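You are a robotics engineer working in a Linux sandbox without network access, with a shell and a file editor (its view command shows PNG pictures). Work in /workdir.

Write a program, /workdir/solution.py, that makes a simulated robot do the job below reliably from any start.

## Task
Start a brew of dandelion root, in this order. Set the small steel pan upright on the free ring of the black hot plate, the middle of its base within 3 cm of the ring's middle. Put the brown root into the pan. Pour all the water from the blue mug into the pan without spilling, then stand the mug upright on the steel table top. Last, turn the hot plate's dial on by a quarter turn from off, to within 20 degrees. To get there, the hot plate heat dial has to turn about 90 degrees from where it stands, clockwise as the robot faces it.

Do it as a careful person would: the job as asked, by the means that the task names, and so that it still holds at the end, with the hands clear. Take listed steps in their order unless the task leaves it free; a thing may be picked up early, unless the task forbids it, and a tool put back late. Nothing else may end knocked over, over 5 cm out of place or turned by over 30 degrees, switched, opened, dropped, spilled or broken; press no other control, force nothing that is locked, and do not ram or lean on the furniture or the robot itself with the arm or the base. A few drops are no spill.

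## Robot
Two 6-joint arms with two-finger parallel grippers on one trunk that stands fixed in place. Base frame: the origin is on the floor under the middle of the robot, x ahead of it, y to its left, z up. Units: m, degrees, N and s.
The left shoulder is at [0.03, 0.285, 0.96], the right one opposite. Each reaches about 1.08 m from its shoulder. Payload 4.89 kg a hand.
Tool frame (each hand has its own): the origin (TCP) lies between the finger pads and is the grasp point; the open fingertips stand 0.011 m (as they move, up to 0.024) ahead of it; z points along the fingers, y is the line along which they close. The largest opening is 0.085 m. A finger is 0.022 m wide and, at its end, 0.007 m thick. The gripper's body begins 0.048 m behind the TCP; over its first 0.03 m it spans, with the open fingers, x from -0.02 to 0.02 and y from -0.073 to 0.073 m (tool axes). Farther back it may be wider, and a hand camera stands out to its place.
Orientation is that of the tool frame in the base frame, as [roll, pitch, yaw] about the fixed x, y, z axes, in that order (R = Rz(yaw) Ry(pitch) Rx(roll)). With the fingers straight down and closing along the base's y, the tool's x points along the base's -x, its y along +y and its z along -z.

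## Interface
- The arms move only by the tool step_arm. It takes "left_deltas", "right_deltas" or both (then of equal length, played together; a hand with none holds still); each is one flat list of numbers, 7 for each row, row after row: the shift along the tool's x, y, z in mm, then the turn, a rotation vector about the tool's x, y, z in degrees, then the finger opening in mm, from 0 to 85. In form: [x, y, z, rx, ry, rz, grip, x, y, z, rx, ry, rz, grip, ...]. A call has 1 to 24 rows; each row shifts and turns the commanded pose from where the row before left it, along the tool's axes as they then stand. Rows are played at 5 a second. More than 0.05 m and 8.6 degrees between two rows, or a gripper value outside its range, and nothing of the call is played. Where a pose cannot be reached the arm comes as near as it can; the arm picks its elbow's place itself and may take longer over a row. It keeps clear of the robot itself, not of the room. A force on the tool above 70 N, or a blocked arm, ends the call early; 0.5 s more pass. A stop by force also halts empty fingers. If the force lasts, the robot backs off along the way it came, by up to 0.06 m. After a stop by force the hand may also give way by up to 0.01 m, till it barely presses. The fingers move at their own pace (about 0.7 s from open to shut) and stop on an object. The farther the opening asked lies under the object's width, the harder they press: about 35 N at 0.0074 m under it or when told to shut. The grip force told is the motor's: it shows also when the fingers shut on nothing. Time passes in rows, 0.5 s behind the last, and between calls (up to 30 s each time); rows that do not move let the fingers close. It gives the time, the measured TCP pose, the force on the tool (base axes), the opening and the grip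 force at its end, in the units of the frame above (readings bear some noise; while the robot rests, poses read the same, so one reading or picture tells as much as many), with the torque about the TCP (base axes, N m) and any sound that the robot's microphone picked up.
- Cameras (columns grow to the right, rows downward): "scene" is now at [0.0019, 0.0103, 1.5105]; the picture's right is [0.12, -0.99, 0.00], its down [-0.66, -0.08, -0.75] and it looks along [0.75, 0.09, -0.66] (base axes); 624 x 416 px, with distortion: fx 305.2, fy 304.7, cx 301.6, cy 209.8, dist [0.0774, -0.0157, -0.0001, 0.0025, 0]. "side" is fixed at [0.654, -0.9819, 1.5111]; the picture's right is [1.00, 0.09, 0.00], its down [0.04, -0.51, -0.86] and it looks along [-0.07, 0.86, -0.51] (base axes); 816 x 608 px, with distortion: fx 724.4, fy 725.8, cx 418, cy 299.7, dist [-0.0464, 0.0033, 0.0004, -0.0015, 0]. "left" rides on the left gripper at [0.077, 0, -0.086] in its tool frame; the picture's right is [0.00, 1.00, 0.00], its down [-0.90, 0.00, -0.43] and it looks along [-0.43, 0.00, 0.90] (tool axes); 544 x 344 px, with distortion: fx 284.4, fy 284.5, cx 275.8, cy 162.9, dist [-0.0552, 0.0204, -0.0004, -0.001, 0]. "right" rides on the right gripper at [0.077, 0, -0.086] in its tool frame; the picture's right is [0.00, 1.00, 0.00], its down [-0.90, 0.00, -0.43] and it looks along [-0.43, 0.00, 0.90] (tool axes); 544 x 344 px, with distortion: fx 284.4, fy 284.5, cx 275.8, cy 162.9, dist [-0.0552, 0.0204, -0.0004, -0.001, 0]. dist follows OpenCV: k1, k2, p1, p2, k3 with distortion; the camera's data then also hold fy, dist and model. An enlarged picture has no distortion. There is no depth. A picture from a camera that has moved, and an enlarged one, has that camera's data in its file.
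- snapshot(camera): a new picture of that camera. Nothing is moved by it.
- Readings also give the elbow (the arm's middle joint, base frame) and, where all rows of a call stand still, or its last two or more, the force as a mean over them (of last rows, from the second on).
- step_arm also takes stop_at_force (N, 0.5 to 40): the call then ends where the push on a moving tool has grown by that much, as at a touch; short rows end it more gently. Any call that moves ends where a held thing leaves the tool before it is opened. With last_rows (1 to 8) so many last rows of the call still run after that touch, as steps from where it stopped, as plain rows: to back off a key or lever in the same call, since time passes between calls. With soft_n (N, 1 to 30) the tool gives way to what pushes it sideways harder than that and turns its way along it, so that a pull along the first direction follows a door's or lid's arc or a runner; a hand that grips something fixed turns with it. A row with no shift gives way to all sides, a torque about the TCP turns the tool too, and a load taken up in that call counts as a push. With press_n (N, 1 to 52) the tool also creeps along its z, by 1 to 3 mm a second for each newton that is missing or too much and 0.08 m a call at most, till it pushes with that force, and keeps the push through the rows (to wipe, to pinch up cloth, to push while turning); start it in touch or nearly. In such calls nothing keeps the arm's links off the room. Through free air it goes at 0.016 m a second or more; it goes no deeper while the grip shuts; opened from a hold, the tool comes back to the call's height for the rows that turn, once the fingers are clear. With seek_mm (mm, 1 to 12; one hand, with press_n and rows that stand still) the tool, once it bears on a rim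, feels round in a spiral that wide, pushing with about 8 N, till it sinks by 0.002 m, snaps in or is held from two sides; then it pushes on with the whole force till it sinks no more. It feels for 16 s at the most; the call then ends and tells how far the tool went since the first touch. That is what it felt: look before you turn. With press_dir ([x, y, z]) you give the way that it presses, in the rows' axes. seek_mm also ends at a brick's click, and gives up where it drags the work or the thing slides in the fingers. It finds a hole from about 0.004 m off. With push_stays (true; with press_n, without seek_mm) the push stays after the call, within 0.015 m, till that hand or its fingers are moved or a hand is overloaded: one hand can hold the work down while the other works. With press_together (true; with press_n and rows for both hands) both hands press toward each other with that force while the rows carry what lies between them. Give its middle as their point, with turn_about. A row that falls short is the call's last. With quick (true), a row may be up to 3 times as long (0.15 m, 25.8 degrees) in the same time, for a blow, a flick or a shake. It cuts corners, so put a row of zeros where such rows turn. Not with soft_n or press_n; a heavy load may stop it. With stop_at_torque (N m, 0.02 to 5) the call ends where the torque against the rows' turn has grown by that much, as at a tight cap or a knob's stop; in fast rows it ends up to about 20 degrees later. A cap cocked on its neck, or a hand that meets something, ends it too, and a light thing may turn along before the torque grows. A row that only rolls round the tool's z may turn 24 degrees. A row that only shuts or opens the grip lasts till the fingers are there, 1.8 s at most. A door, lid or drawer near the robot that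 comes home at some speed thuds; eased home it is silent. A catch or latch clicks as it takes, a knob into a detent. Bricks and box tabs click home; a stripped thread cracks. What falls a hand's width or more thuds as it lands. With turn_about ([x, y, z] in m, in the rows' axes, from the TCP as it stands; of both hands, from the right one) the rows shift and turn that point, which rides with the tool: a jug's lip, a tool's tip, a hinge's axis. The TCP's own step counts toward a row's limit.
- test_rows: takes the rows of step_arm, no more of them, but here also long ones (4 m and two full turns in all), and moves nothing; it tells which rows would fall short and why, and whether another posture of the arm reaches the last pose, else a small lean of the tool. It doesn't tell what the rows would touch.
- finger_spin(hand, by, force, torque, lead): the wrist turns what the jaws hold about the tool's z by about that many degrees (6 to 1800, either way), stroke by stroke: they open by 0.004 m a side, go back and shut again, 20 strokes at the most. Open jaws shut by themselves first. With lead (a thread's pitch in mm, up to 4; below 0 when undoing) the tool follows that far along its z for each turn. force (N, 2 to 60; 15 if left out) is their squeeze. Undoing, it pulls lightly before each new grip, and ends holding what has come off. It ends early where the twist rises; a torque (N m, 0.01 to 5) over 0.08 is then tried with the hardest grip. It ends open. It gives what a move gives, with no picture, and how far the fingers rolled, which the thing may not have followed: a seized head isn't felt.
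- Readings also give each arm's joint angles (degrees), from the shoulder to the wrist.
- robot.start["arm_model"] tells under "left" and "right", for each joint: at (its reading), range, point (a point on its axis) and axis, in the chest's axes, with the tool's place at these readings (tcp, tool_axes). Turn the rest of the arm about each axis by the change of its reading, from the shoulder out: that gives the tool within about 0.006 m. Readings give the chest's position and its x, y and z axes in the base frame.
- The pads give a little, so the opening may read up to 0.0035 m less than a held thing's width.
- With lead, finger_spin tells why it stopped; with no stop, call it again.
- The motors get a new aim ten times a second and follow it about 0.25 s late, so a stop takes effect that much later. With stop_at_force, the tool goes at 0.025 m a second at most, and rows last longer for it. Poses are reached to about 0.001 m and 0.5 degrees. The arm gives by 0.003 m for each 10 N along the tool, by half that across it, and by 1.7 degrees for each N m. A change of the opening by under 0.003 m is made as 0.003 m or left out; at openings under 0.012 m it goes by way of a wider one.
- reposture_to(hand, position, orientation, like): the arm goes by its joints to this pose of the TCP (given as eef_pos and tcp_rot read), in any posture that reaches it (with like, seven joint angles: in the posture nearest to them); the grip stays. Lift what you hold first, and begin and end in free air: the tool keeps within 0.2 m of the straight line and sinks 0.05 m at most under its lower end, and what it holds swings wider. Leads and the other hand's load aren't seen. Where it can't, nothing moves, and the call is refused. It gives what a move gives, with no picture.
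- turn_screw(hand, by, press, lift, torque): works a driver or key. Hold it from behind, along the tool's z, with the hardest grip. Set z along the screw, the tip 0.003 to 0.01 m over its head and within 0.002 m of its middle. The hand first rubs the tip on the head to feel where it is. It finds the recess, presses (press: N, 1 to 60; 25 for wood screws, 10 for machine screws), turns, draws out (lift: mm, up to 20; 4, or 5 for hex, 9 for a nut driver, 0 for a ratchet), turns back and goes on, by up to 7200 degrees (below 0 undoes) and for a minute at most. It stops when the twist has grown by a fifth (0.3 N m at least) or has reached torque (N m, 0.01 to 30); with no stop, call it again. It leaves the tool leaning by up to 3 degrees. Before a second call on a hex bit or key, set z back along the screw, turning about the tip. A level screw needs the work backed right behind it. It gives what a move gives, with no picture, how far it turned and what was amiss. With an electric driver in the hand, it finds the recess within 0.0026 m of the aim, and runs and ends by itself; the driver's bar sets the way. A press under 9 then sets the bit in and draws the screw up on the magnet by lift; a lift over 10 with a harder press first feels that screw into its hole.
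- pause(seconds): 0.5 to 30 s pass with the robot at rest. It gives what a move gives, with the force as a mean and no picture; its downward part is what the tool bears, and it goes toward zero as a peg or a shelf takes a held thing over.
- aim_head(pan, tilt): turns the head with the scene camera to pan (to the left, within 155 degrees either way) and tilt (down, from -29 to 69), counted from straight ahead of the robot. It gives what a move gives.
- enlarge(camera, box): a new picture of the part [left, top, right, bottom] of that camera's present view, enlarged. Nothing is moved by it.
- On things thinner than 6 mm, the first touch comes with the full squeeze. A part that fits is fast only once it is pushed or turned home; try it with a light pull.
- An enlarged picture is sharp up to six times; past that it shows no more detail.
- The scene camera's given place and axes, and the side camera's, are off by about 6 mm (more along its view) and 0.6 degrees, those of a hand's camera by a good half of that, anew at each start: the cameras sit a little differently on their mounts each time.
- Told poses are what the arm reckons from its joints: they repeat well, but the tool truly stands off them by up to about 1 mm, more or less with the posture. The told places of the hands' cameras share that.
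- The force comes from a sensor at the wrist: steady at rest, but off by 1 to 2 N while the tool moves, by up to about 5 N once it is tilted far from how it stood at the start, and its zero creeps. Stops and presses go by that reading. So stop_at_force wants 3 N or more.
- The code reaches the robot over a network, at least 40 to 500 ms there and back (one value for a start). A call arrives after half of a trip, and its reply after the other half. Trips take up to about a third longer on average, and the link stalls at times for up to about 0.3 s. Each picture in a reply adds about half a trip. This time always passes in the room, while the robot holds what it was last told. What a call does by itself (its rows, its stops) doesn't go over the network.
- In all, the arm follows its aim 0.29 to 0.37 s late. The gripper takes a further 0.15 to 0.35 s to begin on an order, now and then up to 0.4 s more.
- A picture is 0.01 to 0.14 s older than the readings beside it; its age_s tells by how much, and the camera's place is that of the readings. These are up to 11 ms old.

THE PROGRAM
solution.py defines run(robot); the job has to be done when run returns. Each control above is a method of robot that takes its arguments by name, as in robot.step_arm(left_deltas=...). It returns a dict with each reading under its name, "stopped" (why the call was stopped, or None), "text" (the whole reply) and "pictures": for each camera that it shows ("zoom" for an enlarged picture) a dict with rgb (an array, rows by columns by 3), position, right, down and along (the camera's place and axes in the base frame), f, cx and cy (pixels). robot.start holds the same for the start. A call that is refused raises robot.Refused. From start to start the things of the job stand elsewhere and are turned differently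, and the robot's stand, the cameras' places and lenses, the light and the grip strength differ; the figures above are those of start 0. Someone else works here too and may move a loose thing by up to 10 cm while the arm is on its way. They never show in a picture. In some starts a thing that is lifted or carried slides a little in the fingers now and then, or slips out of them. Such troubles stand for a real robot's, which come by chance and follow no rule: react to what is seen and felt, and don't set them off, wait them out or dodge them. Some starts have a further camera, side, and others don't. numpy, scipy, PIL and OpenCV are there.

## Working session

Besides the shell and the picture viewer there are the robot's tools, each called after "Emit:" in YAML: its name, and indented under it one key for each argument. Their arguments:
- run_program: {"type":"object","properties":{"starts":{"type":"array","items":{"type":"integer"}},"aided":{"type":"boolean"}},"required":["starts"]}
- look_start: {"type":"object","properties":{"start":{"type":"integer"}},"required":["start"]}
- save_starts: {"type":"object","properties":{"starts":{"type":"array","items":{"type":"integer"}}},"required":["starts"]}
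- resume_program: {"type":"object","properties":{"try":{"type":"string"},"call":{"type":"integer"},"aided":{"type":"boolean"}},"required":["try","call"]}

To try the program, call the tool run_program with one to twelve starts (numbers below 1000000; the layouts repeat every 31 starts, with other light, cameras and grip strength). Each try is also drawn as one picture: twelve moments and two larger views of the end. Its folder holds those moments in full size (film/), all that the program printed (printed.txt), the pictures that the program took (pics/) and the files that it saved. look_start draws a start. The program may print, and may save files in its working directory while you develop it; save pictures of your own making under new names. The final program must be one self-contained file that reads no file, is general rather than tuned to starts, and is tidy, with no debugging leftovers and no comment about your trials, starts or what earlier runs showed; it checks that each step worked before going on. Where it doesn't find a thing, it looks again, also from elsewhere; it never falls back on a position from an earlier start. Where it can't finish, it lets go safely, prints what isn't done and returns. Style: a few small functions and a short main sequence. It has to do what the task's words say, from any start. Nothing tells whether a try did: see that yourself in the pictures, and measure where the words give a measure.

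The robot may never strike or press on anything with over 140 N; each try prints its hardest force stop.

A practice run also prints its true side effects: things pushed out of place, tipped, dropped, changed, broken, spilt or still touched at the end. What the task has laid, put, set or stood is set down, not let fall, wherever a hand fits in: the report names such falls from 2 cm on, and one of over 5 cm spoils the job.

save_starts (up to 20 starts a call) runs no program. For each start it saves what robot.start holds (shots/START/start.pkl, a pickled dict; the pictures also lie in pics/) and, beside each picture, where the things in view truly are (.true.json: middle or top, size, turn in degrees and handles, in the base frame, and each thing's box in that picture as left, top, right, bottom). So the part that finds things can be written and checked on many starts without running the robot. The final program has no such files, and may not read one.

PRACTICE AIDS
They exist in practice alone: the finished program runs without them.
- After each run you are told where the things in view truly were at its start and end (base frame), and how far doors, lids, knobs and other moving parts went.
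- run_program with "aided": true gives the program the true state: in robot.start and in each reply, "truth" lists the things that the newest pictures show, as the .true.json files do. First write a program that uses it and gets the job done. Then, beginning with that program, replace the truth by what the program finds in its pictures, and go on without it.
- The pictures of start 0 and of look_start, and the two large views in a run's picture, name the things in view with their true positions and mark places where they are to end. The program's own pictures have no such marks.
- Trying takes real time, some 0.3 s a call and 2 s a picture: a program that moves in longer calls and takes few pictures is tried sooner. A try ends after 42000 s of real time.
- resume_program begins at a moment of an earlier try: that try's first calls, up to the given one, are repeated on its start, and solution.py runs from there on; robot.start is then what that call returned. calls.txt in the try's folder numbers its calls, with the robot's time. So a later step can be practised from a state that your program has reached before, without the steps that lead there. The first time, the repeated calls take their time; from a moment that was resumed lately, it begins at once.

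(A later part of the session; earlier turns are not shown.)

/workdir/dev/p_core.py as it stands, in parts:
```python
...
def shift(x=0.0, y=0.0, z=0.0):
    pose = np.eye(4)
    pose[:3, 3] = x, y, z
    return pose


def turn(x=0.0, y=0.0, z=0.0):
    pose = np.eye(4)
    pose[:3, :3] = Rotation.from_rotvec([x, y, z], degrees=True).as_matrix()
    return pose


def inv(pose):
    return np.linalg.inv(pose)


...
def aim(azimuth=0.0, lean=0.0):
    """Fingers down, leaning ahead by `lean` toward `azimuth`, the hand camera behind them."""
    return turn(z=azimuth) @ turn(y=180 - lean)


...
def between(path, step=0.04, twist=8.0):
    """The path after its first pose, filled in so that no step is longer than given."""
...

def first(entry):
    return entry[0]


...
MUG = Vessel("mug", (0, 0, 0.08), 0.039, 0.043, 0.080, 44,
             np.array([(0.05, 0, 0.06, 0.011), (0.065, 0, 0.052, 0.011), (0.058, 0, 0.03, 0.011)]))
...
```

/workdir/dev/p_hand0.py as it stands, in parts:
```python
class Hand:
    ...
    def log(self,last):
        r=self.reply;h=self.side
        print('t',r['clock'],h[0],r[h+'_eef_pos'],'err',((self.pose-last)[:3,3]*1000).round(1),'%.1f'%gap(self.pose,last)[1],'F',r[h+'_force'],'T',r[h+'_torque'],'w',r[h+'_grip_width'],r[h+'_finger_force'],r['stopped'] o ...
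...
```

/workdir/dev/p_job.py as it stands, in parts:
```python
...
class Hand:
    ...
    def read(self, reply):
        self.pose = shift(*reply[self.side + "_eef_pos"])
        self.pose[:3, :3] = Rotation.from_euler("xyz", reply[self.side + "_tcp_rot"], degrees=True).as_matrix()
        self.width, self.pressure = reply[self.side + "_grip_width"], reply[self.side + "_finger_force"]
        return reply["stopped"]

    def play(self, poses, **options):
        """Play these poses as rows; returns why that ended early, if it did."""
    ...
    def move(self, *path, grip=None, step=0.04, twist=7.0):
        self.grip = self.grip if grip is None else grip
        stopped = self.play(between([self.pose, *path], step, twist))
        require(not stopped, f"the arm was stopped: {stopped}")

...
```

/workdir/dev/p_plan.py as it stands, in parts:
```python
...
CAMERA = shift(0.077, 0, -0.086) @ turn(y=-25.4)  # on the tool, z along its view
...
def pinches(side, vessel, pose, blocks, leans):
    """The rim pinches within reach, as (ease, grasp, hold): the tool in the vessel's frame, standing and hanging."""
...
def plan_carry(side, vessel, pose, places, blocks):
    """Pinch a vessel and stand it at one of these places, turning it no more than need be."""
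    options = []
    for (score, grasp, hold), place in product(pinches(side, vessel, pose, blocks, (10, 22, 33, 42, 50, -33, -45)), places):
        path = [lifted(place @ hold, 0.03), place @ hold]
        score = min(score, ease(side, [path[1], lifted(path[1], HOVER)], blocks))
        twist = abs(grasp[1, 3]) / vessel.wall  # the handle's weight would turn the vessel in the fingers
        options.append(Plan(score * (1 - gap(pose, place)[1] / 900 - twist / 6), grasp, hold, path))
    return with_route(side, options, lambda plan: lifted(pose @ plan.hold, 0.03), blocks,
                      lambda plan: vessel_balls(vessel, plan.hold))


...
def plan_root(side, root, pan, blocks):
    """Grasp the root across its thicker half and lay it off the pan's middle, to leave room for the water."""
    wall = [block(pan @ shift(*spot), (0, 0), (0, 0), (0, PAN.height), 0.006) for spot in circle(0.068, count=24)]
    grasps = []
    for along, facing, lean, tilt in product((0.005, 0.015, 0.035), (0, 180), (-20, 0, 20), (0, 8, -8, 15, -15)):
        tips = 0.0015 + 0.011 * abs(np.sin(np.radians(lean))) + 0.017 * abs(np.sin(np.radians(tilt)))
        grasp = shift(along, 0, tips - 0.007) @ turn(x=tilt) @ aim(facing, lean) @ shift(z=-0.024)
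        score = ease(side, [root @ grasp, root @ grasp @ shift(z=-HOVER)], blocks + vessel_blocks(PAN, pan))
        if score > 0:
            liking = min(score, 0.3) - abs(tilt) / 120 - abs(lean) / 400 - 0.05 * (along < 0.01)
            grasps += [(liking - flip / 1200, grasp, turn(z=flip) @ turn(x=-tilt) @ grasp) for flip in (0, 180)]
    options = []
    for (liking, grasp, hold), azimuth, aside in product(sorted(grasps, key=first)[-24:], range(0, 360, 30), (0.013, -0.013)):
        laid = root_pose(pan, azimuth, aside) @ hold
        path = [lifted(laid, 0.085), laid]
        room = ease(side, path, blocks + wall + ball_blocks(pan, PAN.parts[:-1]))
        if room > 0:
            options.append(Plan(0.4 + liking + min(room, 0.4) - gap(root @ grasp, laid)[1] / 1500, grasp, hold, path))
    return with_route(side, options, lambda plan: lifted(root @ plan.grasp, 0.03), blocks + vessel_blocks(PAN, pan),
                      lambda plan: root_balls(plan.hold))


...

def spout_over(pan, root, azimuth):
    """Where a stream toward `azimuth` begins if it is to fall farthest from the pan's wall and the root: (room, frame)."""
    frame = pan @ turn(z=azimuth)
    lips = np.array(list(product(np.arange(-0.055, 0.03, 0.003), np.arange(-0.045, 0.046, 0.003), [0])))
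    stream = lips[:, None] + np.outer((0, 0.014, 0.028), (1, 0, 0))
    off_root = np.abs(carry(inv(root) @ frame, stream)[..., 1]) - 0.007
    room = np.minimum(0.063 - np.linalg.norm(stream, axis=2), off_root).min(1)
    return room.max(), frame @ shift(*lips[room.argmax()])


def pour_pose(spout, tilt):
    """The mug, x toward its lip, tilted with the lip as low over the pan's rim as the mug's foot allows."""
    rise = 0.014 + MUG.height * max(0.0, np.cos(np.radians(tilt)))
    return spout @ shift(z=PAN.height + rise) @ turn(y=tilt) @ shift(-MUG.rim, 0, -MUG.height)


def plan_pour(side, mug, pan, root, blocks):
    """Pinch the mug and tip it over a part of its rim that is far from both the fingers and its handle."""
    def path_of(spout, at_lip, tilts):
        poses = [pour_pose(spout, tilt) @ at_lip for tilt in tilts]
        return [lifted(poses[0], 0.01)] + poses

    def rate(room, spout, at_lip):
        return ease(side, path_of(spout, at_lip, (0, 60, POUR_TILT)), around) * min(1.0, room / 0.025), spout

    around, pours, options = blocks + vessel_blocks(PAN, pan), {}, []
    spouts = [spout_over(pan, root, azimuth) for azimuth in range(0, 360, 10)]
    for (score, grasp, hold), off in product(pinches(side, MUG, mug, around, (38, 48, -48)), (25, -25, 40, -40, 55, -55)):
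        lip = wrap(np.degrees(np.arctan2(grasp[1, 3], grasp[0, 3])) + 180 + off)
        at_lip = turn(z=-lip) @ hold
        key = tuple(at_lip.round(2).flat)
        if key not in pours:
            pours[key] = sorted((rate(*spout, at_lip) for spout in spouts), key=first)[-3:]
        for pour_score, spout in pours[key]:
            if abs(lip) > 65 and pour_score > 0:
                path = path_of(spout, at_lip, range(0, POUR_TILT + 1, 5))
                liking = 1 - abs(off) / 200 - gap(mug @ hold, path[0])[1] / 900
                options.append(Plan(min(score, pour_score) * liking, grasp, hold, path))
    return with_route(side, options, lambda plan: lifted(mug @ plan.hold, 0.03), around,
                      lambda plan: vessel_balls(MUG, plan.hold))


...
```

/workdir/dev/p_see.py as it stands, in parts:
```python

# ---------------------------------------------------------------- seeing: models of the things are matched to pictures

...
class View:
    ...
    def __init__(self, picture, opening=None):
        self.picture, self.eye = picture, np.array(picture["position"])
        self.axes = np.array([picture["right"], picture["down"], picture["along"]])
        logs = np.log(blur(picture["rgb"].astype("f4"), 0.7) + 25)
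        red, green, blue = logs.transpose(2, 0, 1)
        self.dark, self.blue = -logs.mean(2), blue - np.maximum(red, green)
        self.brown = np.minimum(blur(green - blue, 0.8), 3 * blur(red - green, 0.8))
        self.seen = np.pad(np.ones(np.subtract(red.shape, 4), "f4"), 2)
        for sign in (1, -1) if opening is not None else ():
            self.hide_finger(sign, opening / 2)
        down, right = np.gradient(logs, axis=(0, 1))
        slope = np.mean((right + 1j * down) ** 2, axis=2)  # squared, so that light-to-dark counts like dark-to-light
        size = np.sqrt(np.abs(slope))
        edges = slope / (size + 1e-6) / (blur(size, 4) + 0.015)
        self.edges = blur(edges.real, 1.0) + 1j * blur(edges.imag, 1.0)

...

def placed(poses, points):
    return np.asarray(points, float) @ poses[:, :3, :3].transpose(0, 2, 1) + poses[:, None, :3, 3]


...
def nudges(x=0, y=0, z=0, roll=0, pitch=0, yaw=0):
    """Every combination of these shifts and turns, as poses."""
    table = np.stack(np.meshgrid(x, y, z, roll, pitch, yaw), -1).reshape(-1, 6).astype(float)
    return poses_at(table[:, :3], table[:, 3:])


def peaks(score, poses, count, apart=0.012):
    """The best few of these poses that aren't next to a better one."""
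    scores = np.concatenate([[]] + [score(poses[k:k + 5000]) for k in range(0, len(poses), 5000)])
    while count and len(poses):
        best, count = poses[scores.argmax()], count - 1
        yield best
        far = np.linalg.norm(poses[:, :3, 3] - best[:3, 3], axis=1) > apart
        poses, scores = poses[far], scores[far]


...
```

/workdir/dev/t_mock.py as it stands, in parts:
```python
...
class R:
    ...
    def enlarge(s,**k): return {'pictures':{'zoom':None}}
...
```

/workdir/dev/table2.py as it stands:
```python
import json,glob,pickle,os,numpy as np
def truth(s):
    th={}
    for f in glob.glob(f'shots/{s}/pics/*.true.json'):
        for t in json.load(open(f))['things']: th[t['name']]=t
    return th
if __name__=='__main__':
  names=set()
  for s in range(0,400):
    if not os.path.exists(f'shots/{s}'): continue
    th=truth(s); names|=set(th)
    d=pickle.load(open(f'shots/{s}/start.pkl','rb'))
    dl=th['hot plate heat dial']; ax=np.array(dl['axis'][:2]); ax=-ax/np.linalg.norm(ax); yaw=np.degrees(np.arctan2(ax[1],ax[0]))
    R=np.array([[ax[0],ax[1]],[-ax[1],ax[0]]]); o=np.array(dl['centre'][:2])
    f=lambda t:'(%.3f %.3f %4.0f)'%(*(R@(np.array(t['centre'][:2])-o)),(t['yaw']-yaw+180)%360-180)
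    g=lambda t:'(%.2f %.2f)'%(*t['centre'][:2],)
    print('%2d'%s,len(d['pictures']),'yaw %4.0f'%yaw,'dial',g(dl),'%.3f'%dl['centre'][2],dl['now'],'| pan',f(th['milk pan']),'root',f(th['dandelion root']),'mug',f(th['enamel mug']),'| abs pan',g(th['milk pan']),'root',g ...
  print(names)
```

View /workdir/runs/029_start34/seq.png

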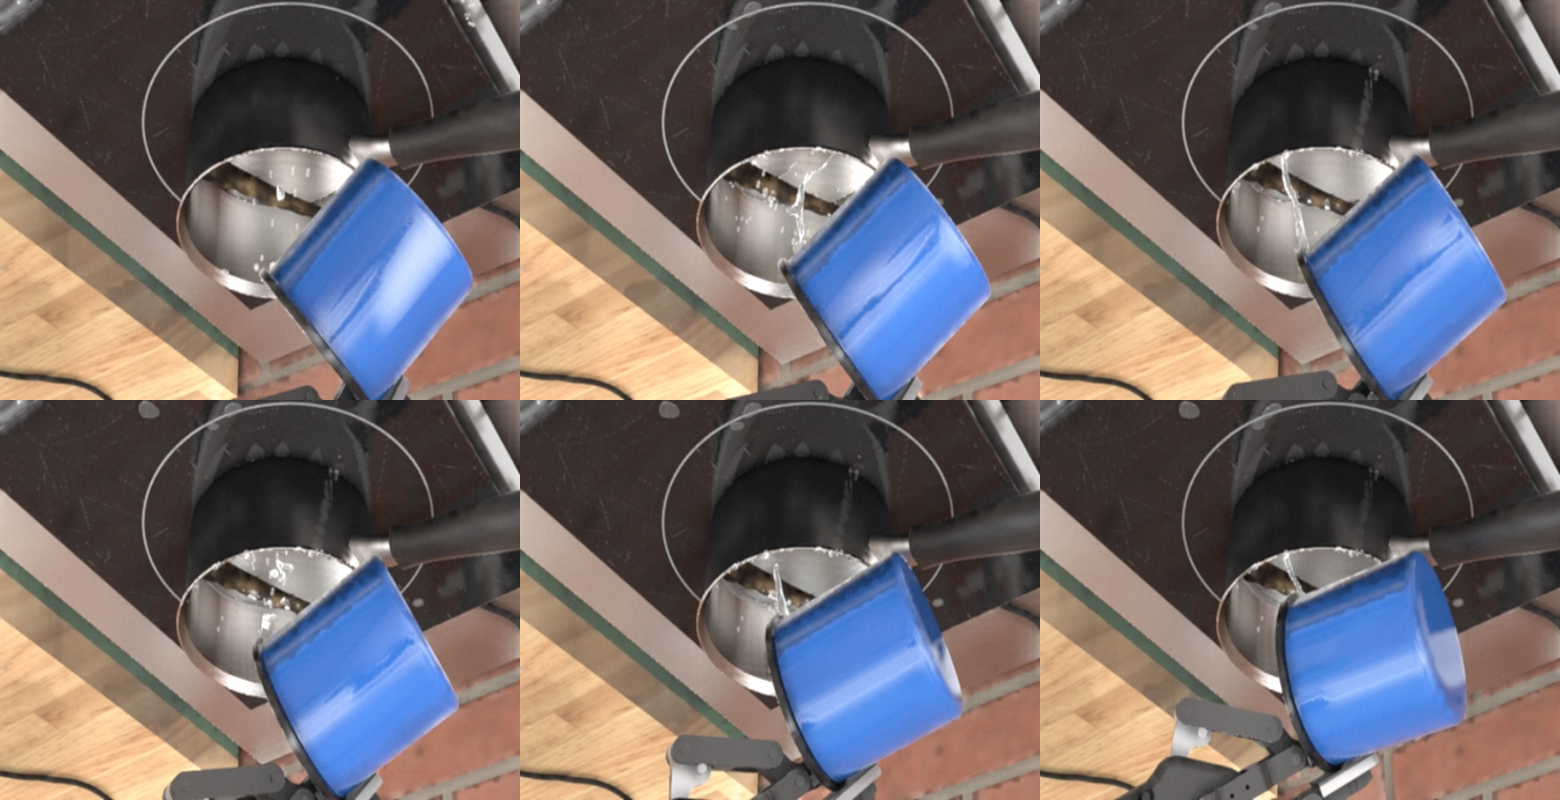

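```bash
cd /workdir/dev; python - <<'E'
from e_show import *
L=log('026_start34')
names={}
for p in L:
    for t in p['truth']: names.setdefault(t['name'],set()).update(t.keys())
for k,v in names.items(): print(k,sorted(v))
E
cat ../runs/029_start34/printed.txt; ls ../runs/029_start34
```

```text
milk pan ['centre', 'foot_top_z', 'handles', 'name', 'size', 'tilt', 'yaw']
hot plate ['centre', 'foot_top_z', 'name', 'size', 'tilt', 'top', 'yaw']
dandelion root ['centre', 'foot_top_z', 'name', 'size', 'tilt', 'yaw']
enamel mug ['centre', 'foot_top_z', 'handles', 'name', 'size', 'tilt', 'yaw']
cooking table top ['name', 'size', 'top', 'yaw']
hot plate heat dial ['axis', 'centre', 'handles', 'moves', 'name', 'now', 'pivot', 'shut_open']
mini oven temperature dial ['axis', 'centre', 'handles', 'moves', 'name', 'now', 'pivot', 'shut_open']
mini oven timer dial ['axis', 'centre', 'handles', 'moves', 'name', 'now', 'pivot', 'shut_open']
pan ['name', 'size', 'top', 'yaw']
mini oven plug ['centre', 'foot_top_z', 'name', 'size', 'tilt', 'yaw']
hot plate plug ['centre', 'foot_top_z', 'name', 'size', 'tilt', 'yaw']
hot plate cord ['centre', 'corners', 'name', 'top_z']
mini oven cord ['centre', 'corners', 'name', 'top_z']
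mini oven door ['axis', 'centre', 'handles', 'moves', 'name', 'now', 'pivot', 'shut_open']
None
calls.txt
film
film.png
pics
printed.txt
seq.png
solution.py
```

```bash
cd /workdir; cat > dev/x_spill.py <<'E'

def NOTE(*a): pass
def zoom(robot,cam,c,P,rad):
    P=np.array(P)-c['position']; z=P@c['along']; u=np.array([P@c['right']/z*c['f']+c['cx'],P@c['down']/z*c['f']+c['cy']]); h=rad*c['f']/z
    H,W=c['rgb'].shape[:2]
    return robot.enlarge(camera=cam,box=[int(b) for b in (max(0,u[0]-h*1.3),max(0,u[1]-h),min(W,u[0]+h*1.3),min(H,u[1]+h))])['pictures']['zoom']['rgb'][:,:,::-1]
def run(robot):
    hand=Hand(robot,'right'); hand.grip=0; L=Hand(robot,'left'); P0=hand.pose
    hold=np.array([[-0.7938,-0.0111,0.6081,-0.0104],[-0.0871,0.9916,-0.0955,0.0375],[-0.602,-0.1287,-0.7881,0.0854],[0,0,0,1]])
    hold[:3,:3]=Rotation.from_matrix(hold[:3,:3]).as_matrix()
    at=turn(z=-312)@hold; F=shift(0.811,-0.153,0.965)@turn(z=-97.4)
    def pose(t): return pour_pose(F@shift(*LIP(t)),t)@at
    hand.move(pose(0),pose(20),pose(40),step=0.02,twist=4)
    hand.move(*[pose(t) for t in range(45,96,5)],twist=RATE/5+0.01)
    hand.move(*[pose(t) for t in range(100,116,5)],twist=1.7); robot.pause(seconds=2)
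    hand.move(*[pose(t) for t in range(110,-1,-10)],twist=5.1)
    hand.move(shift(-0.15,-0.3,0.2)@P0)
    L.play(between([L.pose,shift(0.40,0.25,1.35)@aim(-35,25), shift(0.80,-0.15,1.0)@aim(-35,22)@shift(z=-0.45)@inv(CAMERA)],0.04,7))
    c=robot.snapshot(camera='left')['pictures']['left']
    im=cv2.resize(zoom(robot,'left',c,(0.80,-0.15,0.97),0.17),(546,420),interpolation=cv2.INTER_AREA); cv2.putText(im,NAME,(3,16),0,0.5,(0,255,255),1); cv2.imwrite('end.png',im)
E
cat > dev/xs.sh <<'E'
cd /workdir; cat dev/p_core.py dev/p_plan.py dev/p_see.py dev/p_job.py dev/x_spill.py > solution.py; echo "$1" >> solution.py; echo "NAME='$1'" >> solution.py
E
sh dev/xs.sh "RATE=3.6; LIP=lambda t:(-0.018,-0.032,0)"
```

```text
(no output)
```

Emit:
resume_program:
  try: "026_start34"
  call: 68
  aided: true

```text
start 34: the program ran to its end; ended at 173 s after 12 calls; force stops 0; side effects: mug is still touched; picture: runs/030_start34/film.png
truly, at the start (base frame, m): milk pan middle [0.844, 0.097, 0.949], turned 180.0 degrees; hot plate top [0.815, -0.15, 0.965], turned -90.0 degrees; dandelion root middle [0.569, 0.071, 0.908], turned -122.0 degrees; enamel mug middle [0.598, 0.336, 0.94], turned 87.0 degrees; cooking table top top [0.824, 0.2, 0.9], turned -90.0 degrees; hot plate heat dial middle [0.619, -0.23, 0.937], turned to 210.0 degrees (shut 210.0, open 0.0); mini oven temperature dial middle [0.683, 0.318, 1.092], turned to -0.0 degrees (shut 0.0, open 270.0); hot plate middle [0.795, -0.15, 0.932], turned -90.0 degrees; mini oven timer dial middle [0.683, 0.318, 0.994], turned to -0.0 degrees (shut 0.0, open 270.0)
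truly, at the end (base frame, m): milk pan middle [0.813, -0.078, 1.014], turned 91.0 degrees; hot plate top [0.815, -0.15, 0.965], turned -90.0 degrees; dandelion root middle [0.825, -0.155, 1.007], turned -121.0 degrees; pan top [0.81, -0.153, 0.97], turned 91.0 degrees; enamel mug middle [0.662, -0.401, 1.311], turned -20.0 degrees; cooking table top top [0.824, 0.2, 0.9], turned -90.0 degrees; hot plate heat dial middle [0.619, -0.23, 0.937], turned to 210.0 degrees (shut 210.0, open 0.0); mini oven temperature dial middle [0.683, 0.318, 1.092], turned to -0.0 degrees (shut 0.0, open 270.0); kettle lid middle [0.831, -0.655, 1.125], turned to -0.0 degrees (shut 0.0, open 82.0)
truly, parts that move: hot plate heat dial turns from 210 (shut) to 0 (open) degrees: 210 at the start, 210 to 210 on the way, 210 at the end; mini oven temperature dial turns from 0 (shut) to 270 (open) degrees: -0 at the start, -0 to -0 on the way, -0 at the end; mini oven timer dial turns from 0 (shut) to 270 (open) degrees: -0 at the start, -0 to -0 on the way, -0 at the end; kettle lid turns from 0 (shut) to 82 (open) degrees: -0 at the start, -0 to -0 on the way, -0 at the end
```

```bash
cd /workdir; sh dev/xs.sh "RATE=8.4; LIP=lambda t:(-0.008,0.008,0)"
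```

```text
(no output)
```

Emit:
resume_program:
  try: "026_start34"
  call: 68
  aided: true

```text
start 34: the program crashed; ended at 132 s after 1 calls; force stops 0; side effects: mug is still touched; picture: runs/031_start34/film.png
truly, at the start (base frame, m): milk pan middle [0.844, 0.097, 0.949], turned 180.0 degrees; hot plate top [0.815, -0.15, 0.965], turned -90.0 degrees; dandelion root middle [0.569, 0.071, 0.908], turned -122.0 degrees; enamel mug middle [0.598, 0.336, 0.94], turned 87.0 degrees; cooking table top top [0.824, 0.2, 0.9], turned -90.0 degrees; hot plate heat dial middle [0.619, -0.23, 0.937], turned to 210.0 degrees (shut 210.0, open 0.0); mini oven temperature dial middle [0.683, 0.318, 1.092], turned to -0.0 degrees (shut 0.0, open 270.0); hot plate middle [0.795, -0.15, 0.932], turned -90.0 degrees; mini oven timer dial middle [0.683, 0.318, 0.994], turned to -0.0 degrees (shut 0.0, open 270.0)
truly, at the end (base frame, m): milk pan middle [0.813, -0.078, 1.014], turned 91.0 degrees; hot plate top [0.815, -0.15, 0.965], turned -90.0 degrees; dandelion root middle [0.822, -0.155, 1.01], turned -121.0 degrees; pan top [0.81, -0.153, 0.97], turned 91.0 degrees; enamel mug middle [0.832, -0.111, 1.095], turned -36.0 degrees; cooking table top top [0.824, 0.2, 0.9], turned -90.0 degrees; hot plate heat dial middle [0.619, -0.23, 0.937], turned to 210.0 degrees (shut 210.0, open 0.0); hot plate middle [0.795, -0.15, 0.932], turned -90.0 degrees; hot plate plug middle [1.138, -0.07, 1.12], turned -90.0 degrees; hot plate cord middle [1.081, -0.086, 0.952]; mini oven plug middle [1.138, 0.16, 1.12], turned -90.0 degrees; mini oven cord middle [1.098, 0.207, 0.949]; mini oven temperature dial middle [0.683, 0.318, 1.092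], turned to -0.0 degrees (shut 0.0, open 270.0); mini oven timer dial middle [0.683, 0.318, 0.994], turned to -0.0 degrees (shut 0.0, open 270.0)
truly, parts that move: hot plate heat dial turns from 210 (shut) to 0 (open) degrees: 210 at the start, 210 to 210 on the way, 210 at the end; mini oven temperature dial turns from 0 (shut) to 270 (open) degrees: -0 at the start, -0 to -0 on the way, -0 at the end; mini oven timer dial turns from 0 (shut) to 270 (open) degrees: -0 at the start, -0 to -0 on the way, -0 at the end
Traceback (most recent call last):
  File "solution.py", line 1072, in run
    hand.move(pose(0),pose(20),pose(40),step=0.02,twist=4)
    ~~~~~~~~~^^^^^^^^^^^^^^^^^^^^^^^^^^^^^^^^^^^^^^^^^^^^^
  File "solution.py", line 736, in move
    require(not stopped, f"the arm was stopped: {stopped}")
    ~~~~~~~^^^^^^^^^^^^^^^^^^^^^^^^^^^^^^^^^^^^^^^^^^^^^^^^
  File "solution.py", line 706, in require
    raise Trouble(otherwise)
<run_path>.Trouble: the arm was stopped: it fell short
```

```bash
cd /workdir; sh dev/xs.sh "RATE=8.4; LIP=lambda t:(-0.012,-0.016,-0.005)"
```

```text
(no output)
```

Emit:
resume_program:
  try: "026_start34"
  call: 68
  aided: true

```text
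start 34: the program ran to its end; ended at 162 s after 10 calls; force stops 0; side effects: mug is still touched; picture: runs/032_start34/film.png
truly, at the start (base frame, m): milk pan middle [0.844, 0.097, 0.949], turned 180.0 degrees; hot plate top [0.815, -0.15, 0.965], turned -90.0 degrees; dandelion root middle [0.569, 0.071, 0.908], turned -122.0 degrees; enamel mug middle [0.598, 0.336, 0.94], turned 87.0 degrees; cooking table top top [0.824, 0.2, 0.9], turned -90.0 degrees; hot plate heat dial middle [0.619, -0.23, 0.937], turned to 210.0 degrees (shut 210.0, open 0.0); mini oven temperature dial middle [0.683, 0.318, 1.092], turned to -0.0 degrees (shut 0.0, open 270.0); hot plate middle [0.795, -0.15, 0.932], turned -90.0 degrees; mini oven timer dial middle [0.683, 0.318, 0.994], turned to -0.0 degrees (shut 0.0, open 270.0)
truly, at the end (base frame, m): milk pan middle [0.813, -0.078, 1.014], turned 91.0 degrees; hot plate top [0.815, -0.15, 0.965], turned -90.0 degrees; dandelion root middle [0.826, -0.155, 1.007], turned -121.0 degrees; pan top [0.81, -0.153, 0.97], turned 91.0 degrees; enamel mug middle [0.669, -0.404, 1.312], turned -20.0 degrees; cooking table top top [0.824, 0.2, 0.9], turned -90.0 degrees; hot plate heat dial middle [0.619, -0.23, 0.937], turned to 210.0 degrees (shut 210.0, open 0.0); mini oven temperature dial middle [0.683, 0.318, 1.092], turned to -0.0 degrees (shut 0.0, open 270.0); kettle lid middle [0.831, -0.655, 1.125], turned to -0.0 degrees (shut 0.0, open 82.0)
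truly, parts that move: hot plate heat dial turns from 210 (shut) to 0 (open) degrees: 210 at the start, 210 to 210 on the way, 210 at the end; mini oven temperature dial turns from 0 (shut) to 270 (open) degrees: -0 at the start, -0 to -0 on the way, -0 at the end; mini oven timer dial turns from 0 (shut) to 270 (open) degrees: -0 at the start, -0 to -0 on the way, -0 at the end; kettle lid turns from 0 (shut) to 82 (open) degrees: -0 at the start, -0 to -0 on the way, -0 at the end
```

```bash
cd /workdir; cat > dev/xm.py <<'E'
import sys,glob,cv2,numpy as np
ims=[cv2.imread(f) for f in sorted(glob.glob('/workdir/runs/*/end.png'))[-int(sys.argv[1]):]]
ims+=[ims[0]*0]*(-len(ims)%3); cv2.imwrite('/tmp/m.png',np.vstack([np.hstack(ims[i:i+3]) for i in range(0,len(ims),3)]))
E
python dev/xm.py 3
```

```text
(no output)
```

View /tmp/m.png

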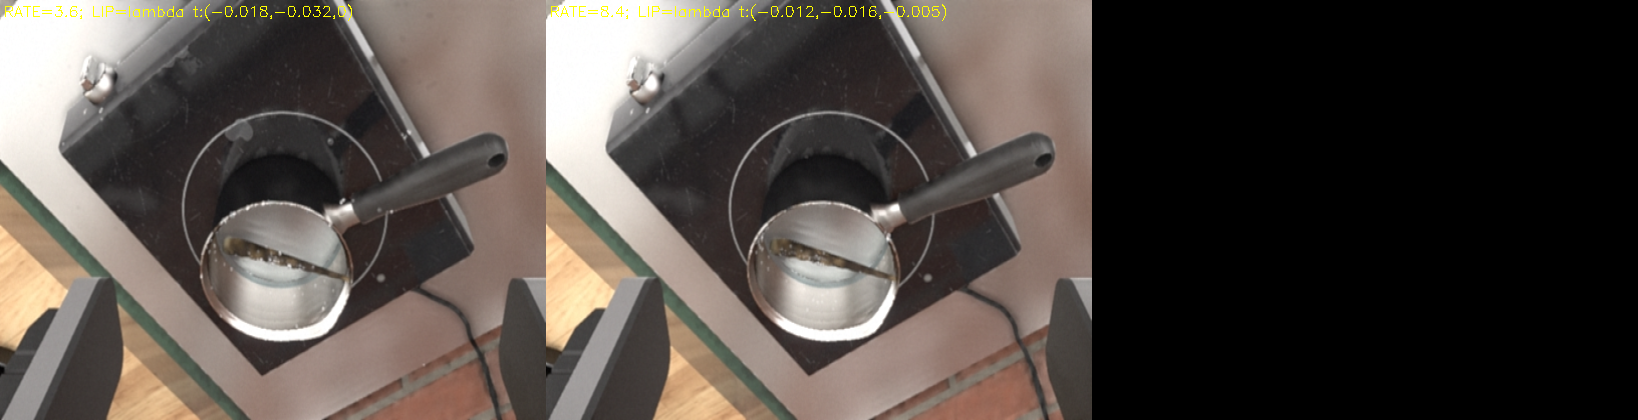

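```bash
cd /workdir; sed -i 's/hand.move(pose(0),pose(20),pose(40),step=0.02,twist=4)/print(hand.play(between([hand.pose,lifted(pose(30),0.01),pose(40)],0.02,4)))/; s/hand.move(\*\[pose(t) for t in range(110,-1,-10)\],twist=5.1)/hand.move(*[pose(t) for t in range(110,35,-10)],twist=5.1)/' dev/x_spill.py; sh dev/xs.sh "RATE=8.4; LIP=lambda t:(-0.008,0.004,-0.005)"
```

```text
(no output)
```

Emit:
resume_program:
  try: "026_start34"
  call: 68
  aided: true

```text
start 34: the program ran to its end; ended at 160 s after 10 calls; force stops 0; side effects: mug is still touched; picture: runs/033_start34/film.png
truly, at the start (base frame, m): milk pan middle [0.844, 0.097, 0.949], turned 180.0 degrees; hot plate top [0.815, -0.15, 0.965], turned -90.0 degrees; dandelion root middle [0.569, 0.071, 0.908], turned -122.0 degrees; enamel mug middle [0.598, 0.336, 0.94], turned 87.0 degrees; cooking table top top [0.824, 0.2, 0.9], turned -90.0 degrees; hot plate heat dial middle [0.619, -0.23, 0.937], turned to 210.0 degrees (shut 210.0, open 0.0); mini oven temperature dial middle [0.683, 0.318, 1.092], turned to -0.0 degrees (shut 0.0, open 270.0); hot plate middle [0.795, -0.15, 0.932], turned -90.0 degrees; mini oven timer dial middle [0.683, 0.318, 0.994], turned to -0.0 degrees (shut 0.0, open 270.0)
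truly, at the end (base frame, m): milk pan middle [0.813, -0.078, 1.014], turned 91.0 degrees; hot plate top [0.815, -0.15, 0.965], turned -90.0 degrees; dandelion root middle [0.825, -0.155, 1.007], turned -122.0 degrees; pan top [0.81, -0.153, 0.97], turned 91.0 degrees; enamel mug middle [0.667, -0.402, 1.313], turned -19.0 degrees; cooking table top top [0.824, 0.2, 0.9], turned -90.0 degrees; hot plate heat dial middle [0.619, -0.23, 0.937], turned to 210.0 degrees (shut 210.0, open 0.0); mini oven temperature dial middle [0.683, 0.318, 1.092], turned to -0.0 degrees (shut 0.0, open 270.0); kettle lid middle [0.831, -0.655, 1.125], turned to -0.0 degrees (shut 0.0, open 82.0)
truly, parts that move: hot plate heat dial turns from 210 (shut) to 0 (open) degrees: 210 at the start, 210 to 210 on the way, 210 at the end; mini oven temperature dial turns from 0 (shut) to 270 (open) degrees: -0 at the start, -0 to -0 on the way, -0 at the end; mini oven timer dial turns from 0 (shut) to 270 (open) degrees: -0 at the start, -0 to -0 on the way, -0 at the end; kettle lid turns from 0 (shut) to 82 (open) degrees: -0 at the start, -0 to -0 on the way, -0 at the end
None
```

```bash
cd /workdir; sh dev/xs.sh "RATE=8.4; LIP=lambda t:(-0.006,-0.023,-0.005)"
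```

```text
(no output)
```

Emit:
resume_program:
  try: "026_start34"
  call: 68
  aided: true

```text
start 34: the program ran to its end; ended at 159 s after 10 calls; force stops 0; side effects: mug is still touched; picture: runs/034_start34/film.png
truly, at the start (base frame, m): milk pan middle [0.844, 0.097, 0.949], turned 180.0 degrees; hot plate top [0.815, -0.15, 0.965], turned -90.0 degrees; dandelion root middle [0.569, 0.071, 0.908], turned -122.0 degrees; enamel mug middle [0.598, 0.336, 0.94], turned 87.0 degrees; cooking table top top [0.824, 0.2, 0.9], turned -90.0 degrees; hot plate heat dial middle [0.619, -0.23, 0.937], turned to 210.0 degrees (shut 210.0, open 0.0); mini oven temperature dial middle [0.683, 0.318, 1.092], turned to -0.0 degrees (shut 0.0, open 270.0); hot plate middle [0.795, -0.15, 0.932], turned -90.0 degrees; mini oven timer dial middle [0.683, 0.318, 0.994], turned to -0.0 degrees (shut 0.0, open 270.0)
truly, at the end (base frame, m): milk pan middle [0.813, -0.078, 1.014], turned 91.0 degrees; hot plate top [0.815, -0.15, 0.965], turned -90.0 degrees; dandelion root middle [0.825, -0.155, 1.007], turned -121.0 degrees; pan top [0.81, -0.153, 0.97], turned 91.0 degrees; enamel mug middle [0.666, -0.403, 1.311], turned -20.0 degrees; cooking table top top [0.824, 0.2, 0.9], turned -90.0 degrees; hot plate heat dial middle [0.619, -0.23, 0.937], turned to 210.0 degrees (shut 210.0, open 0.0); mini oven temperature dial middle [0.683, 0.318, 1.092], turned to -0.0 degrees (shut 0.0, open 270.0); kettle lid middle [0.831, -0.655, 1.125], turned to -0.0 degrees (shut 0.0, open 82.0)
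truly, parts that move: hot plate heat dial turns from 210 (shut) to 0 (open) degrees: 210 at the start, 210 to 210 on the way, 210 at the end; mini oven temperature dial turns from 0 (shut) to 270 (open) degrees: -0 at the start, -0 to -0 on the way, -0 at the end; mini oven timer dial turns from 0 (shut) to 270 (open) degrees: -0 at the start, -0 to -0 on the way, -0 at the end; kettle lid turns from 0 (shut) to 82 (open) degrees: -0 at the start, -0 to -0 on the way, -0 at the end
None
```

```bash
cd /workdir; sh dev/xs.sh "RATE=8.4; LIP=lambda t:(-0.028,0.000,-0.005)"
```

```text
(no output)
```

Emit:
resume_program:
  try: "026_start34"
  call: 68
  aided: true

```text
start 34: the program ran to its end; ended at 159 s after 10 calls; force stops 0; side effects: mug is still touched; picture: runs/035_start34/film.png
truly, at the start (base frame, m): milk pan middle [0.844, 0.097, 0.949], turned 180.0 degrees; hot plate top [0.815, -0.15, 0.965], turned -90.0 degrees; dandelion root middle [0.569, 0.071, 0.908], turned -122.0 degrees; enamel mug middle [0.598, 0.336, 0.94], turned 87.0 degrees; cooking table top top [0.824, 0.2, 0.9], turned -90.0 degrees; hot plate heat dial middle [0.619, -0.23, 0.937], turned to 210.0 degrees (shut 210.0, open 0.0); mini oven temperature dial middle [0.683, 0.318, 1.092], turned to -0.0 degrees (shut 0.0, open 270.0); hot plate middle [0.795, -0.15, 0.932], turned -90.0 degrees; mini oven timer dial middle [0.683, 0.318, 0.994], turned to -0.0 degrees (shut 0.0, open 270.0)
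truly, at the end (base frame, m): milk pan middle [0.813, -0.078, 1.014], turned 91.0 degrees; hot plate top [0.815, -0.15, 0.965], turned -90.0 degrees; dandelion root middle [0.825, -0.155, 1.007], turned -121.0 degrees; pan top [0.81, -0.153, 0.97], turned 91.0 degrees; enamel mug middle [0.667, -0.403, 1.313], turned -19.0 degrees; cooking table top top [0.824, 0.2, 0.9], turned -90.0 degrees; hot plate heat dial middle [0.619, -0.23, 0.937], turned to 210.0 degrees (shut 210.0, open 0.0); mini oven temperature dial middle [0.683, 0.318, 1.092], turned to -0.0 degrees (shut 0.0, open 270.0); kettle lid middle [0.831, -0.655, 1.125], turned to -0.0 degrees (shut 0.0, open 82.0)
truly, parts that move: hot plate heat dial turns from 210 (shut) to 0 (open) degrees: 210 at the start, 210 to 210 on the way, 210 at the end; mini oven temperature dial turns from 0 (shut) to 270 (open) degrees: -0 at the start, -0 to -0 on the way, -0 at the end; mini oven timer dial turns from 0 (shut) to 270 (open) degrees: -0 at the start, -0 to -0 on the way, -0 at the end; kettle lid turns from 0 (shut) to 82 (open) degrees: -0 at the start, -0 to -0 on the way, -0 at the end
None
```

```bash
cd /workdir; python dev/xm.py 3
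```

```text
(no output)
```

View /tmp/m.png

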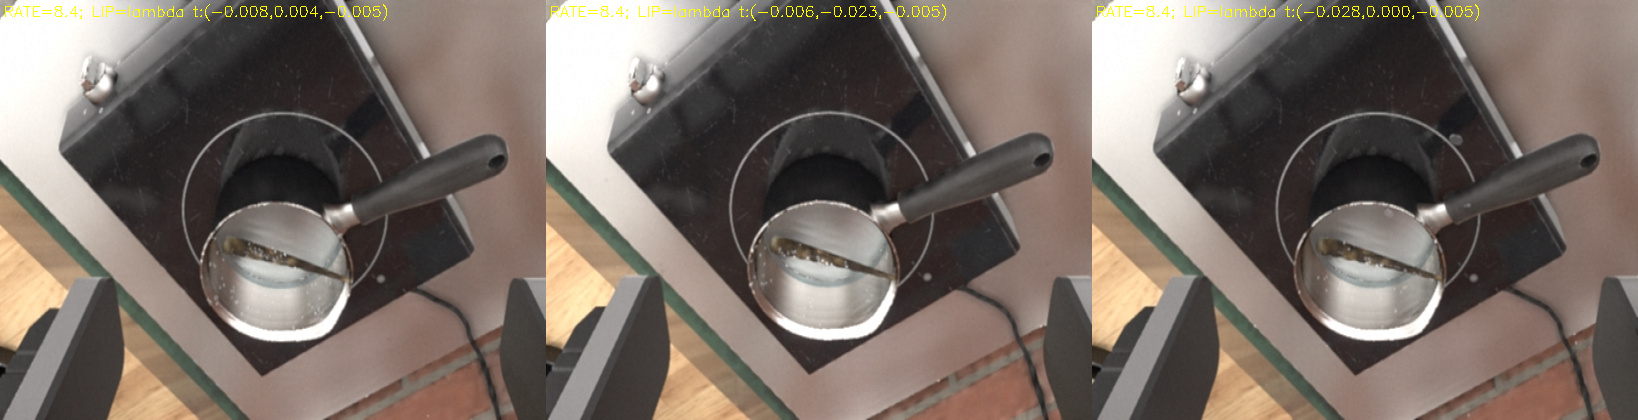

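```bash
cd /workdir; cat dev/t_plan.py
```

```text
import sys,time; sys.path.insert(0,'/workdir/dev')
exec(open('/workdir/dev/p_core.py').read()+open('/workdir/dev/p_plan.py').read())
from table2 import truth
def layout(s):
    th=truth(s); dl=th['hot plate heat dial']; yaw=round(np.degrees(np.arctan2(-dl['axis'][1],-dl['axis'][0])))
    T=shift(*dl['centre'][:2])@turn(z=yaw)@shift(0.196,0.08)
    f=lambda t,dx,dy=0,z=0.9:shift(*t['centre'][:2],z)@turn(z=t['yaw'])@shift(dx,dy)
    return T,f(th['milk pan'],-0.075,0.003),f(th['enamel mug'],-0.016),f(th['dandelion root'],0,0,0.907)
def desc(T,P):
    P=inv(T)@P; y=P[:3,1]; az=np.degrees(np.arctan2(-y[0],y[1])); z=(turn(z=-az)@P)[:3,2]
    return 'az%4.0f ln%3.0f tl%3.0f'%(az,np.degrees(np.arctan2(z[0],-z[2])),np.degrees(np.arcsin(y[2])))
if __name__=='__main__':
  for s in (range(31) if len(sys.argv)<2 else map(int,sys.argv[1:])):
    t0=time.time()
    T,pan,mug,root=layout(s); B=[block(T,*f) for f in FURNITURE]+[block(np.eye(4),*f) for f in TRUNK]
    side='left' if T[1,3]>0 else 'right'
    o={'left':'right','right':'left'}[side]; B+=arm_blocks(o,parked(o))
    p=plan_carry(side,PAN,pan,ring_places(T),B+vessel_blocks(MUG,mug)); line='%2d pan '%s
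    if not p: print(line.replace(' tl  0','').replace(' tl -0',''),'NONE'); continue
    on=p.path[-1]@inv(p.hold); line+='%.2f at%4.0f%s ->%4.0f'%(p.score,np.degrees(np.arctan2(p.grasp[1,3],p.grasp[0,3])),desc(T,pan@p.grasp)[6:12],heading(inv(T)@on))
    r=plan_root(side,root,on,B+vessel_blocks(MUG,mug)); laid=r.path[-1]@inv(r.hold) if r else on
    line+=' | root '+('%.2f %s at %.3f > %s'%(r.score,desc(T,root@r.grasp),(r.hold@shift(z=0.024))[0,3],desc(T,r.path[-1])) if r else 'NONE')
    m=plan_pour(side,mug,on,laid,B)
    line+=' | mug '+('%.2f %s > %s'%(m.score,desc(T,mug@m.grasp),desc(T,m.path[0])) if m else 'NONE')
    if not m or m.score<0.3:
        c=plan_carry(side,MUG,mug,table_places(T),B+vessel_blocks(PAN,on)); 
        if c: m=plan_pour(side,c.path[-1]@inv(c.hold),on,laid,B); line+=' STAGE %.2f %s then %.2f'%(c.score,desc(T,mug@c.grasp),m.score)
        else: line+=' STAGE NONE'
    #line+=' | dial %.2f'%ease(side,[dial_pose(T,a) for a in(-45,0,45)],B[:1]+B[4:]+vessel_blocks(PAN,on)+vessel_blocks(MUG,mug))
    print(line.replace(' tl  0','').replace(' tl -0',''),'%.0fs'%(time.time()-t0),flush=True)
```

```bash
cd /workdir; python - <<'E'
s=open('dev/p_plan.py').read()
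a=s.index('def spout_over'); b=s.index('def pour_pose')
s=s[:a]+'''def spout_over(pan, root, azimuth):
    """Where near the pan's middle a stream toward `azimuth` begins so as to fall beside the root: (room, frame)."""
    frame = pan @ turn(z=azimuth)
    lips = nudges(x=-0.008, y=np.linspace(-0.018, 0.018, 13))
    off_root = np.abs(placed(inv(root) @ frame @ lips, [(0, 0, 0), (0.012, 0, 0), (0.024, 0, 0)])[..., 1]).min(1)
    best = np.argmax(np.minimum(off_root, 0.022) - np.abs(lips[:, 1, 3]) / 2)
    return off_root[best], frame @ lips[best]


'''+s[b:]
s=s.replace("* min(1.0, room / 0.025), spout","* min(1.0, 0.6 + 20 * room), spout").replace("rise = 0.014 +","rise = 0.012 +")
s=s.replace("(38, 48, -48)","(28, 38, 48)")
s=s.replace('''    options = []
    for (score, grasp, hold), place in product(pinches(side, vessel, pose, blocks, (10, 22, 33, 42, 50, -33, -45)), places):''','''    options, leans = [], (10, 22, 33, 42, 50) + (() if vessel is MUG else (-33, -45))  # the mug's side has to show
    for (score, grasp, hold), place in product(pinches(side, vessel, pose, blocks, leans), places):''')
s=s.replace("product((0.005, 0.015, 0.035), (0, 180), (-20, 0, 20), (0, 8, -8, 15, -15))","product((0.015, 0.025, 0.035), (0, 180), (-20, -10, 0, 10, 20), (0, 8, -8, 15, -15))")
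s=s.replace("abs(lean) / 400 - 0.05 * (along < 0.01)","abs(lean) / 200").replace("0.017 * abs(np.sin(np.radians(tilt)))","0.014 * abs(np.sin(np.radians(tilt)))")
s=s.replace("[-24:]","[-40:]")
open('dev/p_plan.py','w').write(s)
# move pose-array helpers into the core
s=open('dev/p_see.py').read()
a=s.index('def placed('); b=s.index('def peaks(')
helpers=s[a:b]; open('dev/p_see.py','w').write(s[:a]+s[b:])
c=open('dev/p_core.py').read()
c=c.replace('def first(entry)',helpers.replace('def placed(poses, points):\n','def placed(poses, points):\n    """Like carry, for many poses at once."""\n')+'def first(entry)')
open('dev/p_core.py','w').write(c)
E
cd dev; (python t_plan.py $(seq 0 15) > /tmp/a.txt & python t_plan.py $(seq 16 30) > /tmp/b.txt; wait); cat /tmp/a.txt /tmp/b.txt
```

```text
Traceback (most recent call last):
Traceback (most recent call last):
  File "/workdir/dev/t_plan.py", line 15, in <module>
    T,pan,mug,root=layout(s); B=[block(T,*f) for f in FURNITURE]+[block(np.eye(4),*f) for f in TRUNK]
                   ~~~~~~^^^
  File "/workdir/dev/t_plan.py", line 5, in layout
    th=truth(s); dl=th['hot plate heat dial']; yaw=round(np.degrees(np.arctan2(-dl['axis'][1],-dl['axis'][0])))
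                    ~~^^^^^^^^^^^^^^^^^^^^^^^
KeyError: 'hot plate heat dial'
  File "/workdir/dev/t_plan.py", line 15, in <module>
    T,pan,mug,root=layout(s); B=[block(T,*f) for f in FURNITURE]+[block(np.eye(4),*f) for f in TRUNK]
                   ~~~~~~^^^
  File "/workdir/dev/t_plan.py", line 5, in layout
    th=truth(s); dl=th['hot plate heat dial']; yaw=round(np.degrees(np.arctan2(-dl['axis'][1],-dl['axis'][0])))
                    ~~^^^^^^^^^^^^^^^^^^^^^^^
KeyError: 'hot plate heat dial'
```

```bash
cd /workdir; head -12 dev/table2.py; python dev/t_plan.py 0
```

```text
import json,glob,pickle,os,numpy as np
def truth(s):
    th={}
    for f in glob.glob(f'shots/{s}/pics/*.true.json'):
        for t in json.load(open(f))['things']: th[t['name']]=t
    return th
if __name__=='__main__':
  names=set()
  for s in range(0,400):
    if not os.path.exists(f'shots/{s}'): continue
    th=truth(s); names|=set(th)
    d=pickle.load(open(f'shots/{s}/start.pkl','rb'))
 0 pan 0.67 at 126 ln 33 ->  95 | root 0.80 az  81 ln-20 at 0.015 > az  95 ln 13 | mug 0.51 az  -9 ln 48 > az  65 ln 48 tl  6 3s
```

```bash
cd /workdir; (python dev/t_plan.py $(seq 0 15) > /tmp/a.txt & python dev/t_plan.py $(seq 16 30) > /tmp/b.txt; wait); cat /tmp/a.txt /tmp/b.txt | sed 's/  */ /g'
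```

```text
 0 pan 0.67 at 126 ln 33 -> 95 | root 0.80 az 81 ln-20 at 0.015 > az 95 ln 13 | mug 0.51 az -9 ln 48 > az 65 ln 48 tl 6 3s
 1 pan 0.23 at -42 ln 33 ->-120 | root 0.80 az -90 ln-20 at 0.015 > az -60 ln 13 | mug 0.49 az -30 ln 48 > az 70 ln 48 tl 7 3s
 2 pan 0.39 at 90 ln 50 -> 95 | root 0.81 az 74 ln-20 at 0.015 > az 65 ln 13 | mug 0.49 az 58 ln 48 > az -30 ln 48 tl -6 2s
 3 pan 0.23 at -42 ln 33 ->-120 | root 0.81 az 58 ln-20 at 0.015 > az 60 ln 13 | mug 0.54 az 87 ln 48 > az -45 ln 48 tl -6 3s
 4 pan 0.40 at -42 ln 22 ->-120 | root 0.79 az-104 ln-20 at 0.015 > az -60 ln 13 | mug 0.49 az 51 ln 48 > az 70 ln 48 tl 6 3s
 5 pan 0.59 at 102 ln 42 ->-120 | root NONE | mug 0.45 az -30 ln 48 > az 70 ln 48 tl 7 2s
 6 pan 0.76 at 54 ln 10 ->-120 | root 0.81 az 98 ln-20 at 0.015 > az 90 ln 13 | mug 0.50 az -15 ln 48 > az 70 ln 48 tl 6 3s
 7 pan 0.40 at 42 ln 22 ->-120 | root 0.90 az 18 ln 0 at -0.025 > az 90 ln-33 | mug 0.49 az 53 ln 48 > az -55 ln 48 tl -7 3s
 8 pan 0.60 at 102 ln 42 -> 95 | root 0.81 az -95 ln 20 at 0.015 > az -85 ln-13 | mug 0.43 az 46 ln 48 > az 60 ln 48 tl 6 2s
 9 pan 0.21 at 90 ln 42 ->-120 | root 0.81 az 90 ln-20 at 0.015 > az 90 ln 13 | mug 0.43 az -30 ln 48 > az 70 ln 48 tl 7 3s
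10 pan 0.37 at 90 ln 50 -> 95 | root 0.81 az 45 ln-20 at 0.015 > az 35 ln 13 | mug 0.49 az 61 ln 48 > az -30 ln 48 tl -6 2s
11 pan 0.67 at 102 ln 33 ->-120 | root 0.81 az 91 ln 20 at 0.015 > az 90 ln-13 | mug 0.56 az 59 ln 48 > az 70 ln 48 tl 6 3s
12 pan 0.65 at 114 ln 42 ->-120 | root 0.80 az 85 ln 0 tl-15 at -0.025 > az 90 ln 33 | mug 0.61 az -0 ln 48 > az -45 ln 48 tl -6 3s
13 pan 0.76 at 54 ln 10 ->-120 | root 0.81 az 80 ln 20 at 0.015 > az 90 ln-13 | mug 0.52 az -1 ln 48 > az 70 ln 48 tl 6 3s
14 pan 0.77 at 126 ln 10 ->-120 | root 0.81 az-125 ln-20 at 0.015 > az-120 ln 13 | mug 0.57 az 29 ln 28 > az 105 ln 28 tl -7 4s
15 pan 0.25 at 78 ln-33 -> 95 | root 0.81 az -49 ln-20 at 0.015 > az -55 ln 13 | mug 0.62 az 42 ln 48 > az 80 ln 48 tl 6 3s
16 pan 0.23 at -42 ln 33 ->-120 | root 0.78 az 66 ln 20 at 0.015 > az 120 ln-13 | mug 0.21 az 36 ln 48 > az 45 ln 48 tl 7 STAGE 0.78 az 24 ln 42 then 0.37 5s
17 pan 0.37 at 90 ln 50 -> 95 | root 0.81 az 95 ln-20 at 0.015 > az 95 ln 13 | mug 0.42 az 32 ln 48 > az 65 ln 48 tl 7 2s
18 pan 0.67 at 102 ln 33 ->-120 | root 0.81 az -95 ln 20 at 0.015 > az -90 ln-13 | mug 0.41 az 41 ln 38 > az 70 ln 38 tl 6 3s
19 pan 0.62 at 90 ln 33 ->-120 | root 0.80 az -34 ln 20 at 0.015 > az -60 ln-13 | mug 0.52 az 12 ln 48 > az -60 ln 48 tl -6 3s
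20 pan 0.25 at 78 ln-33 -> 95 | root 0.81 az 123 ln-20 at 0.015 > az 125 ln 13 | mug 0.37 az 7 ln 38 > az 75 ln 38 tl 6 3s
21 pan 0.64 at 102 ln 42 ->-120 | root 0.63 az-100 ln 10 tl 8 at 0.015 > az -90 ln-23 | mug 0.50 az 23 ln 48 > az -45 ln 48 tl -6 3s
22 pan 0.54 at 90 ln 42 -> 95 | root 0.81 az 126 ln-20 at 0.015 > az 125 ln 13 | mug 0.56 az 47 ln 48 > az 65 ln 48 tl 6 2s
23 pan 0.40 at -42 ln 22 ->-120 | root 0.81 az -51 ln-20 at 0.015 > az -60 ln 13 | mug 0.52 az 90 ln 48 > az 65 ln 48 tl 6 2s
24 pan 0.57 at -42 ln 10 ->-120 | root 0.80 az -75 ln-20 at 0.015 > az -60 ln 13 | mug 0.59 az 2 ln 48 > az 75 ln 48 tl 6 3s
25 pan 0.78 at 162 ln 22 -> 95 | root 0.93 az -60 ln 0 at -0.015 > az -55 ln 33 | mug 0.42 az -21 ln 48 > az 80 ln 48 tl 6 3s
26 pan 0.23 at -42 ln 33 ->-120 | root 0.76 az 106 ln-20 tl -8 at 0.015 > az 90 ln 13 | mug 0.51 az -11 ln 48 > az 70 ln 48 tl 7 3s
27 pan 0.69 at 42 ln 22 ->-120 | root 0.81 az -88 ln-20 at 0.015 > az -90 ln 13 | mug 0.60 az 90 ln 48 > az 25 ln 48 tl 7 3s
28 pan 0.14 at -42 ln 33 ->-120 | root 0.81 az -90 ln 20 at 0.015 > az -90 ln-13 | mug 0.37 az 31 ln 48 > az -45 ln 48 tl -6 3s
29 pan 0.77 at 126 ln 10 ->-120 | root 0.87 az 1 ln 10 at -0.035 > az -0 ln-23 | mug 0.46 az -29 ln 38 > az -25 ln 38 tl 6 6s
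30 pan 0.67 at 90 ln 22 -> 95 | root 0.80 az -86 ln-20 at 0.015 > az -55 ln 13 | mug 0.43 az 8 ln 48 > az -30 ln 48 tl -7 2s
```

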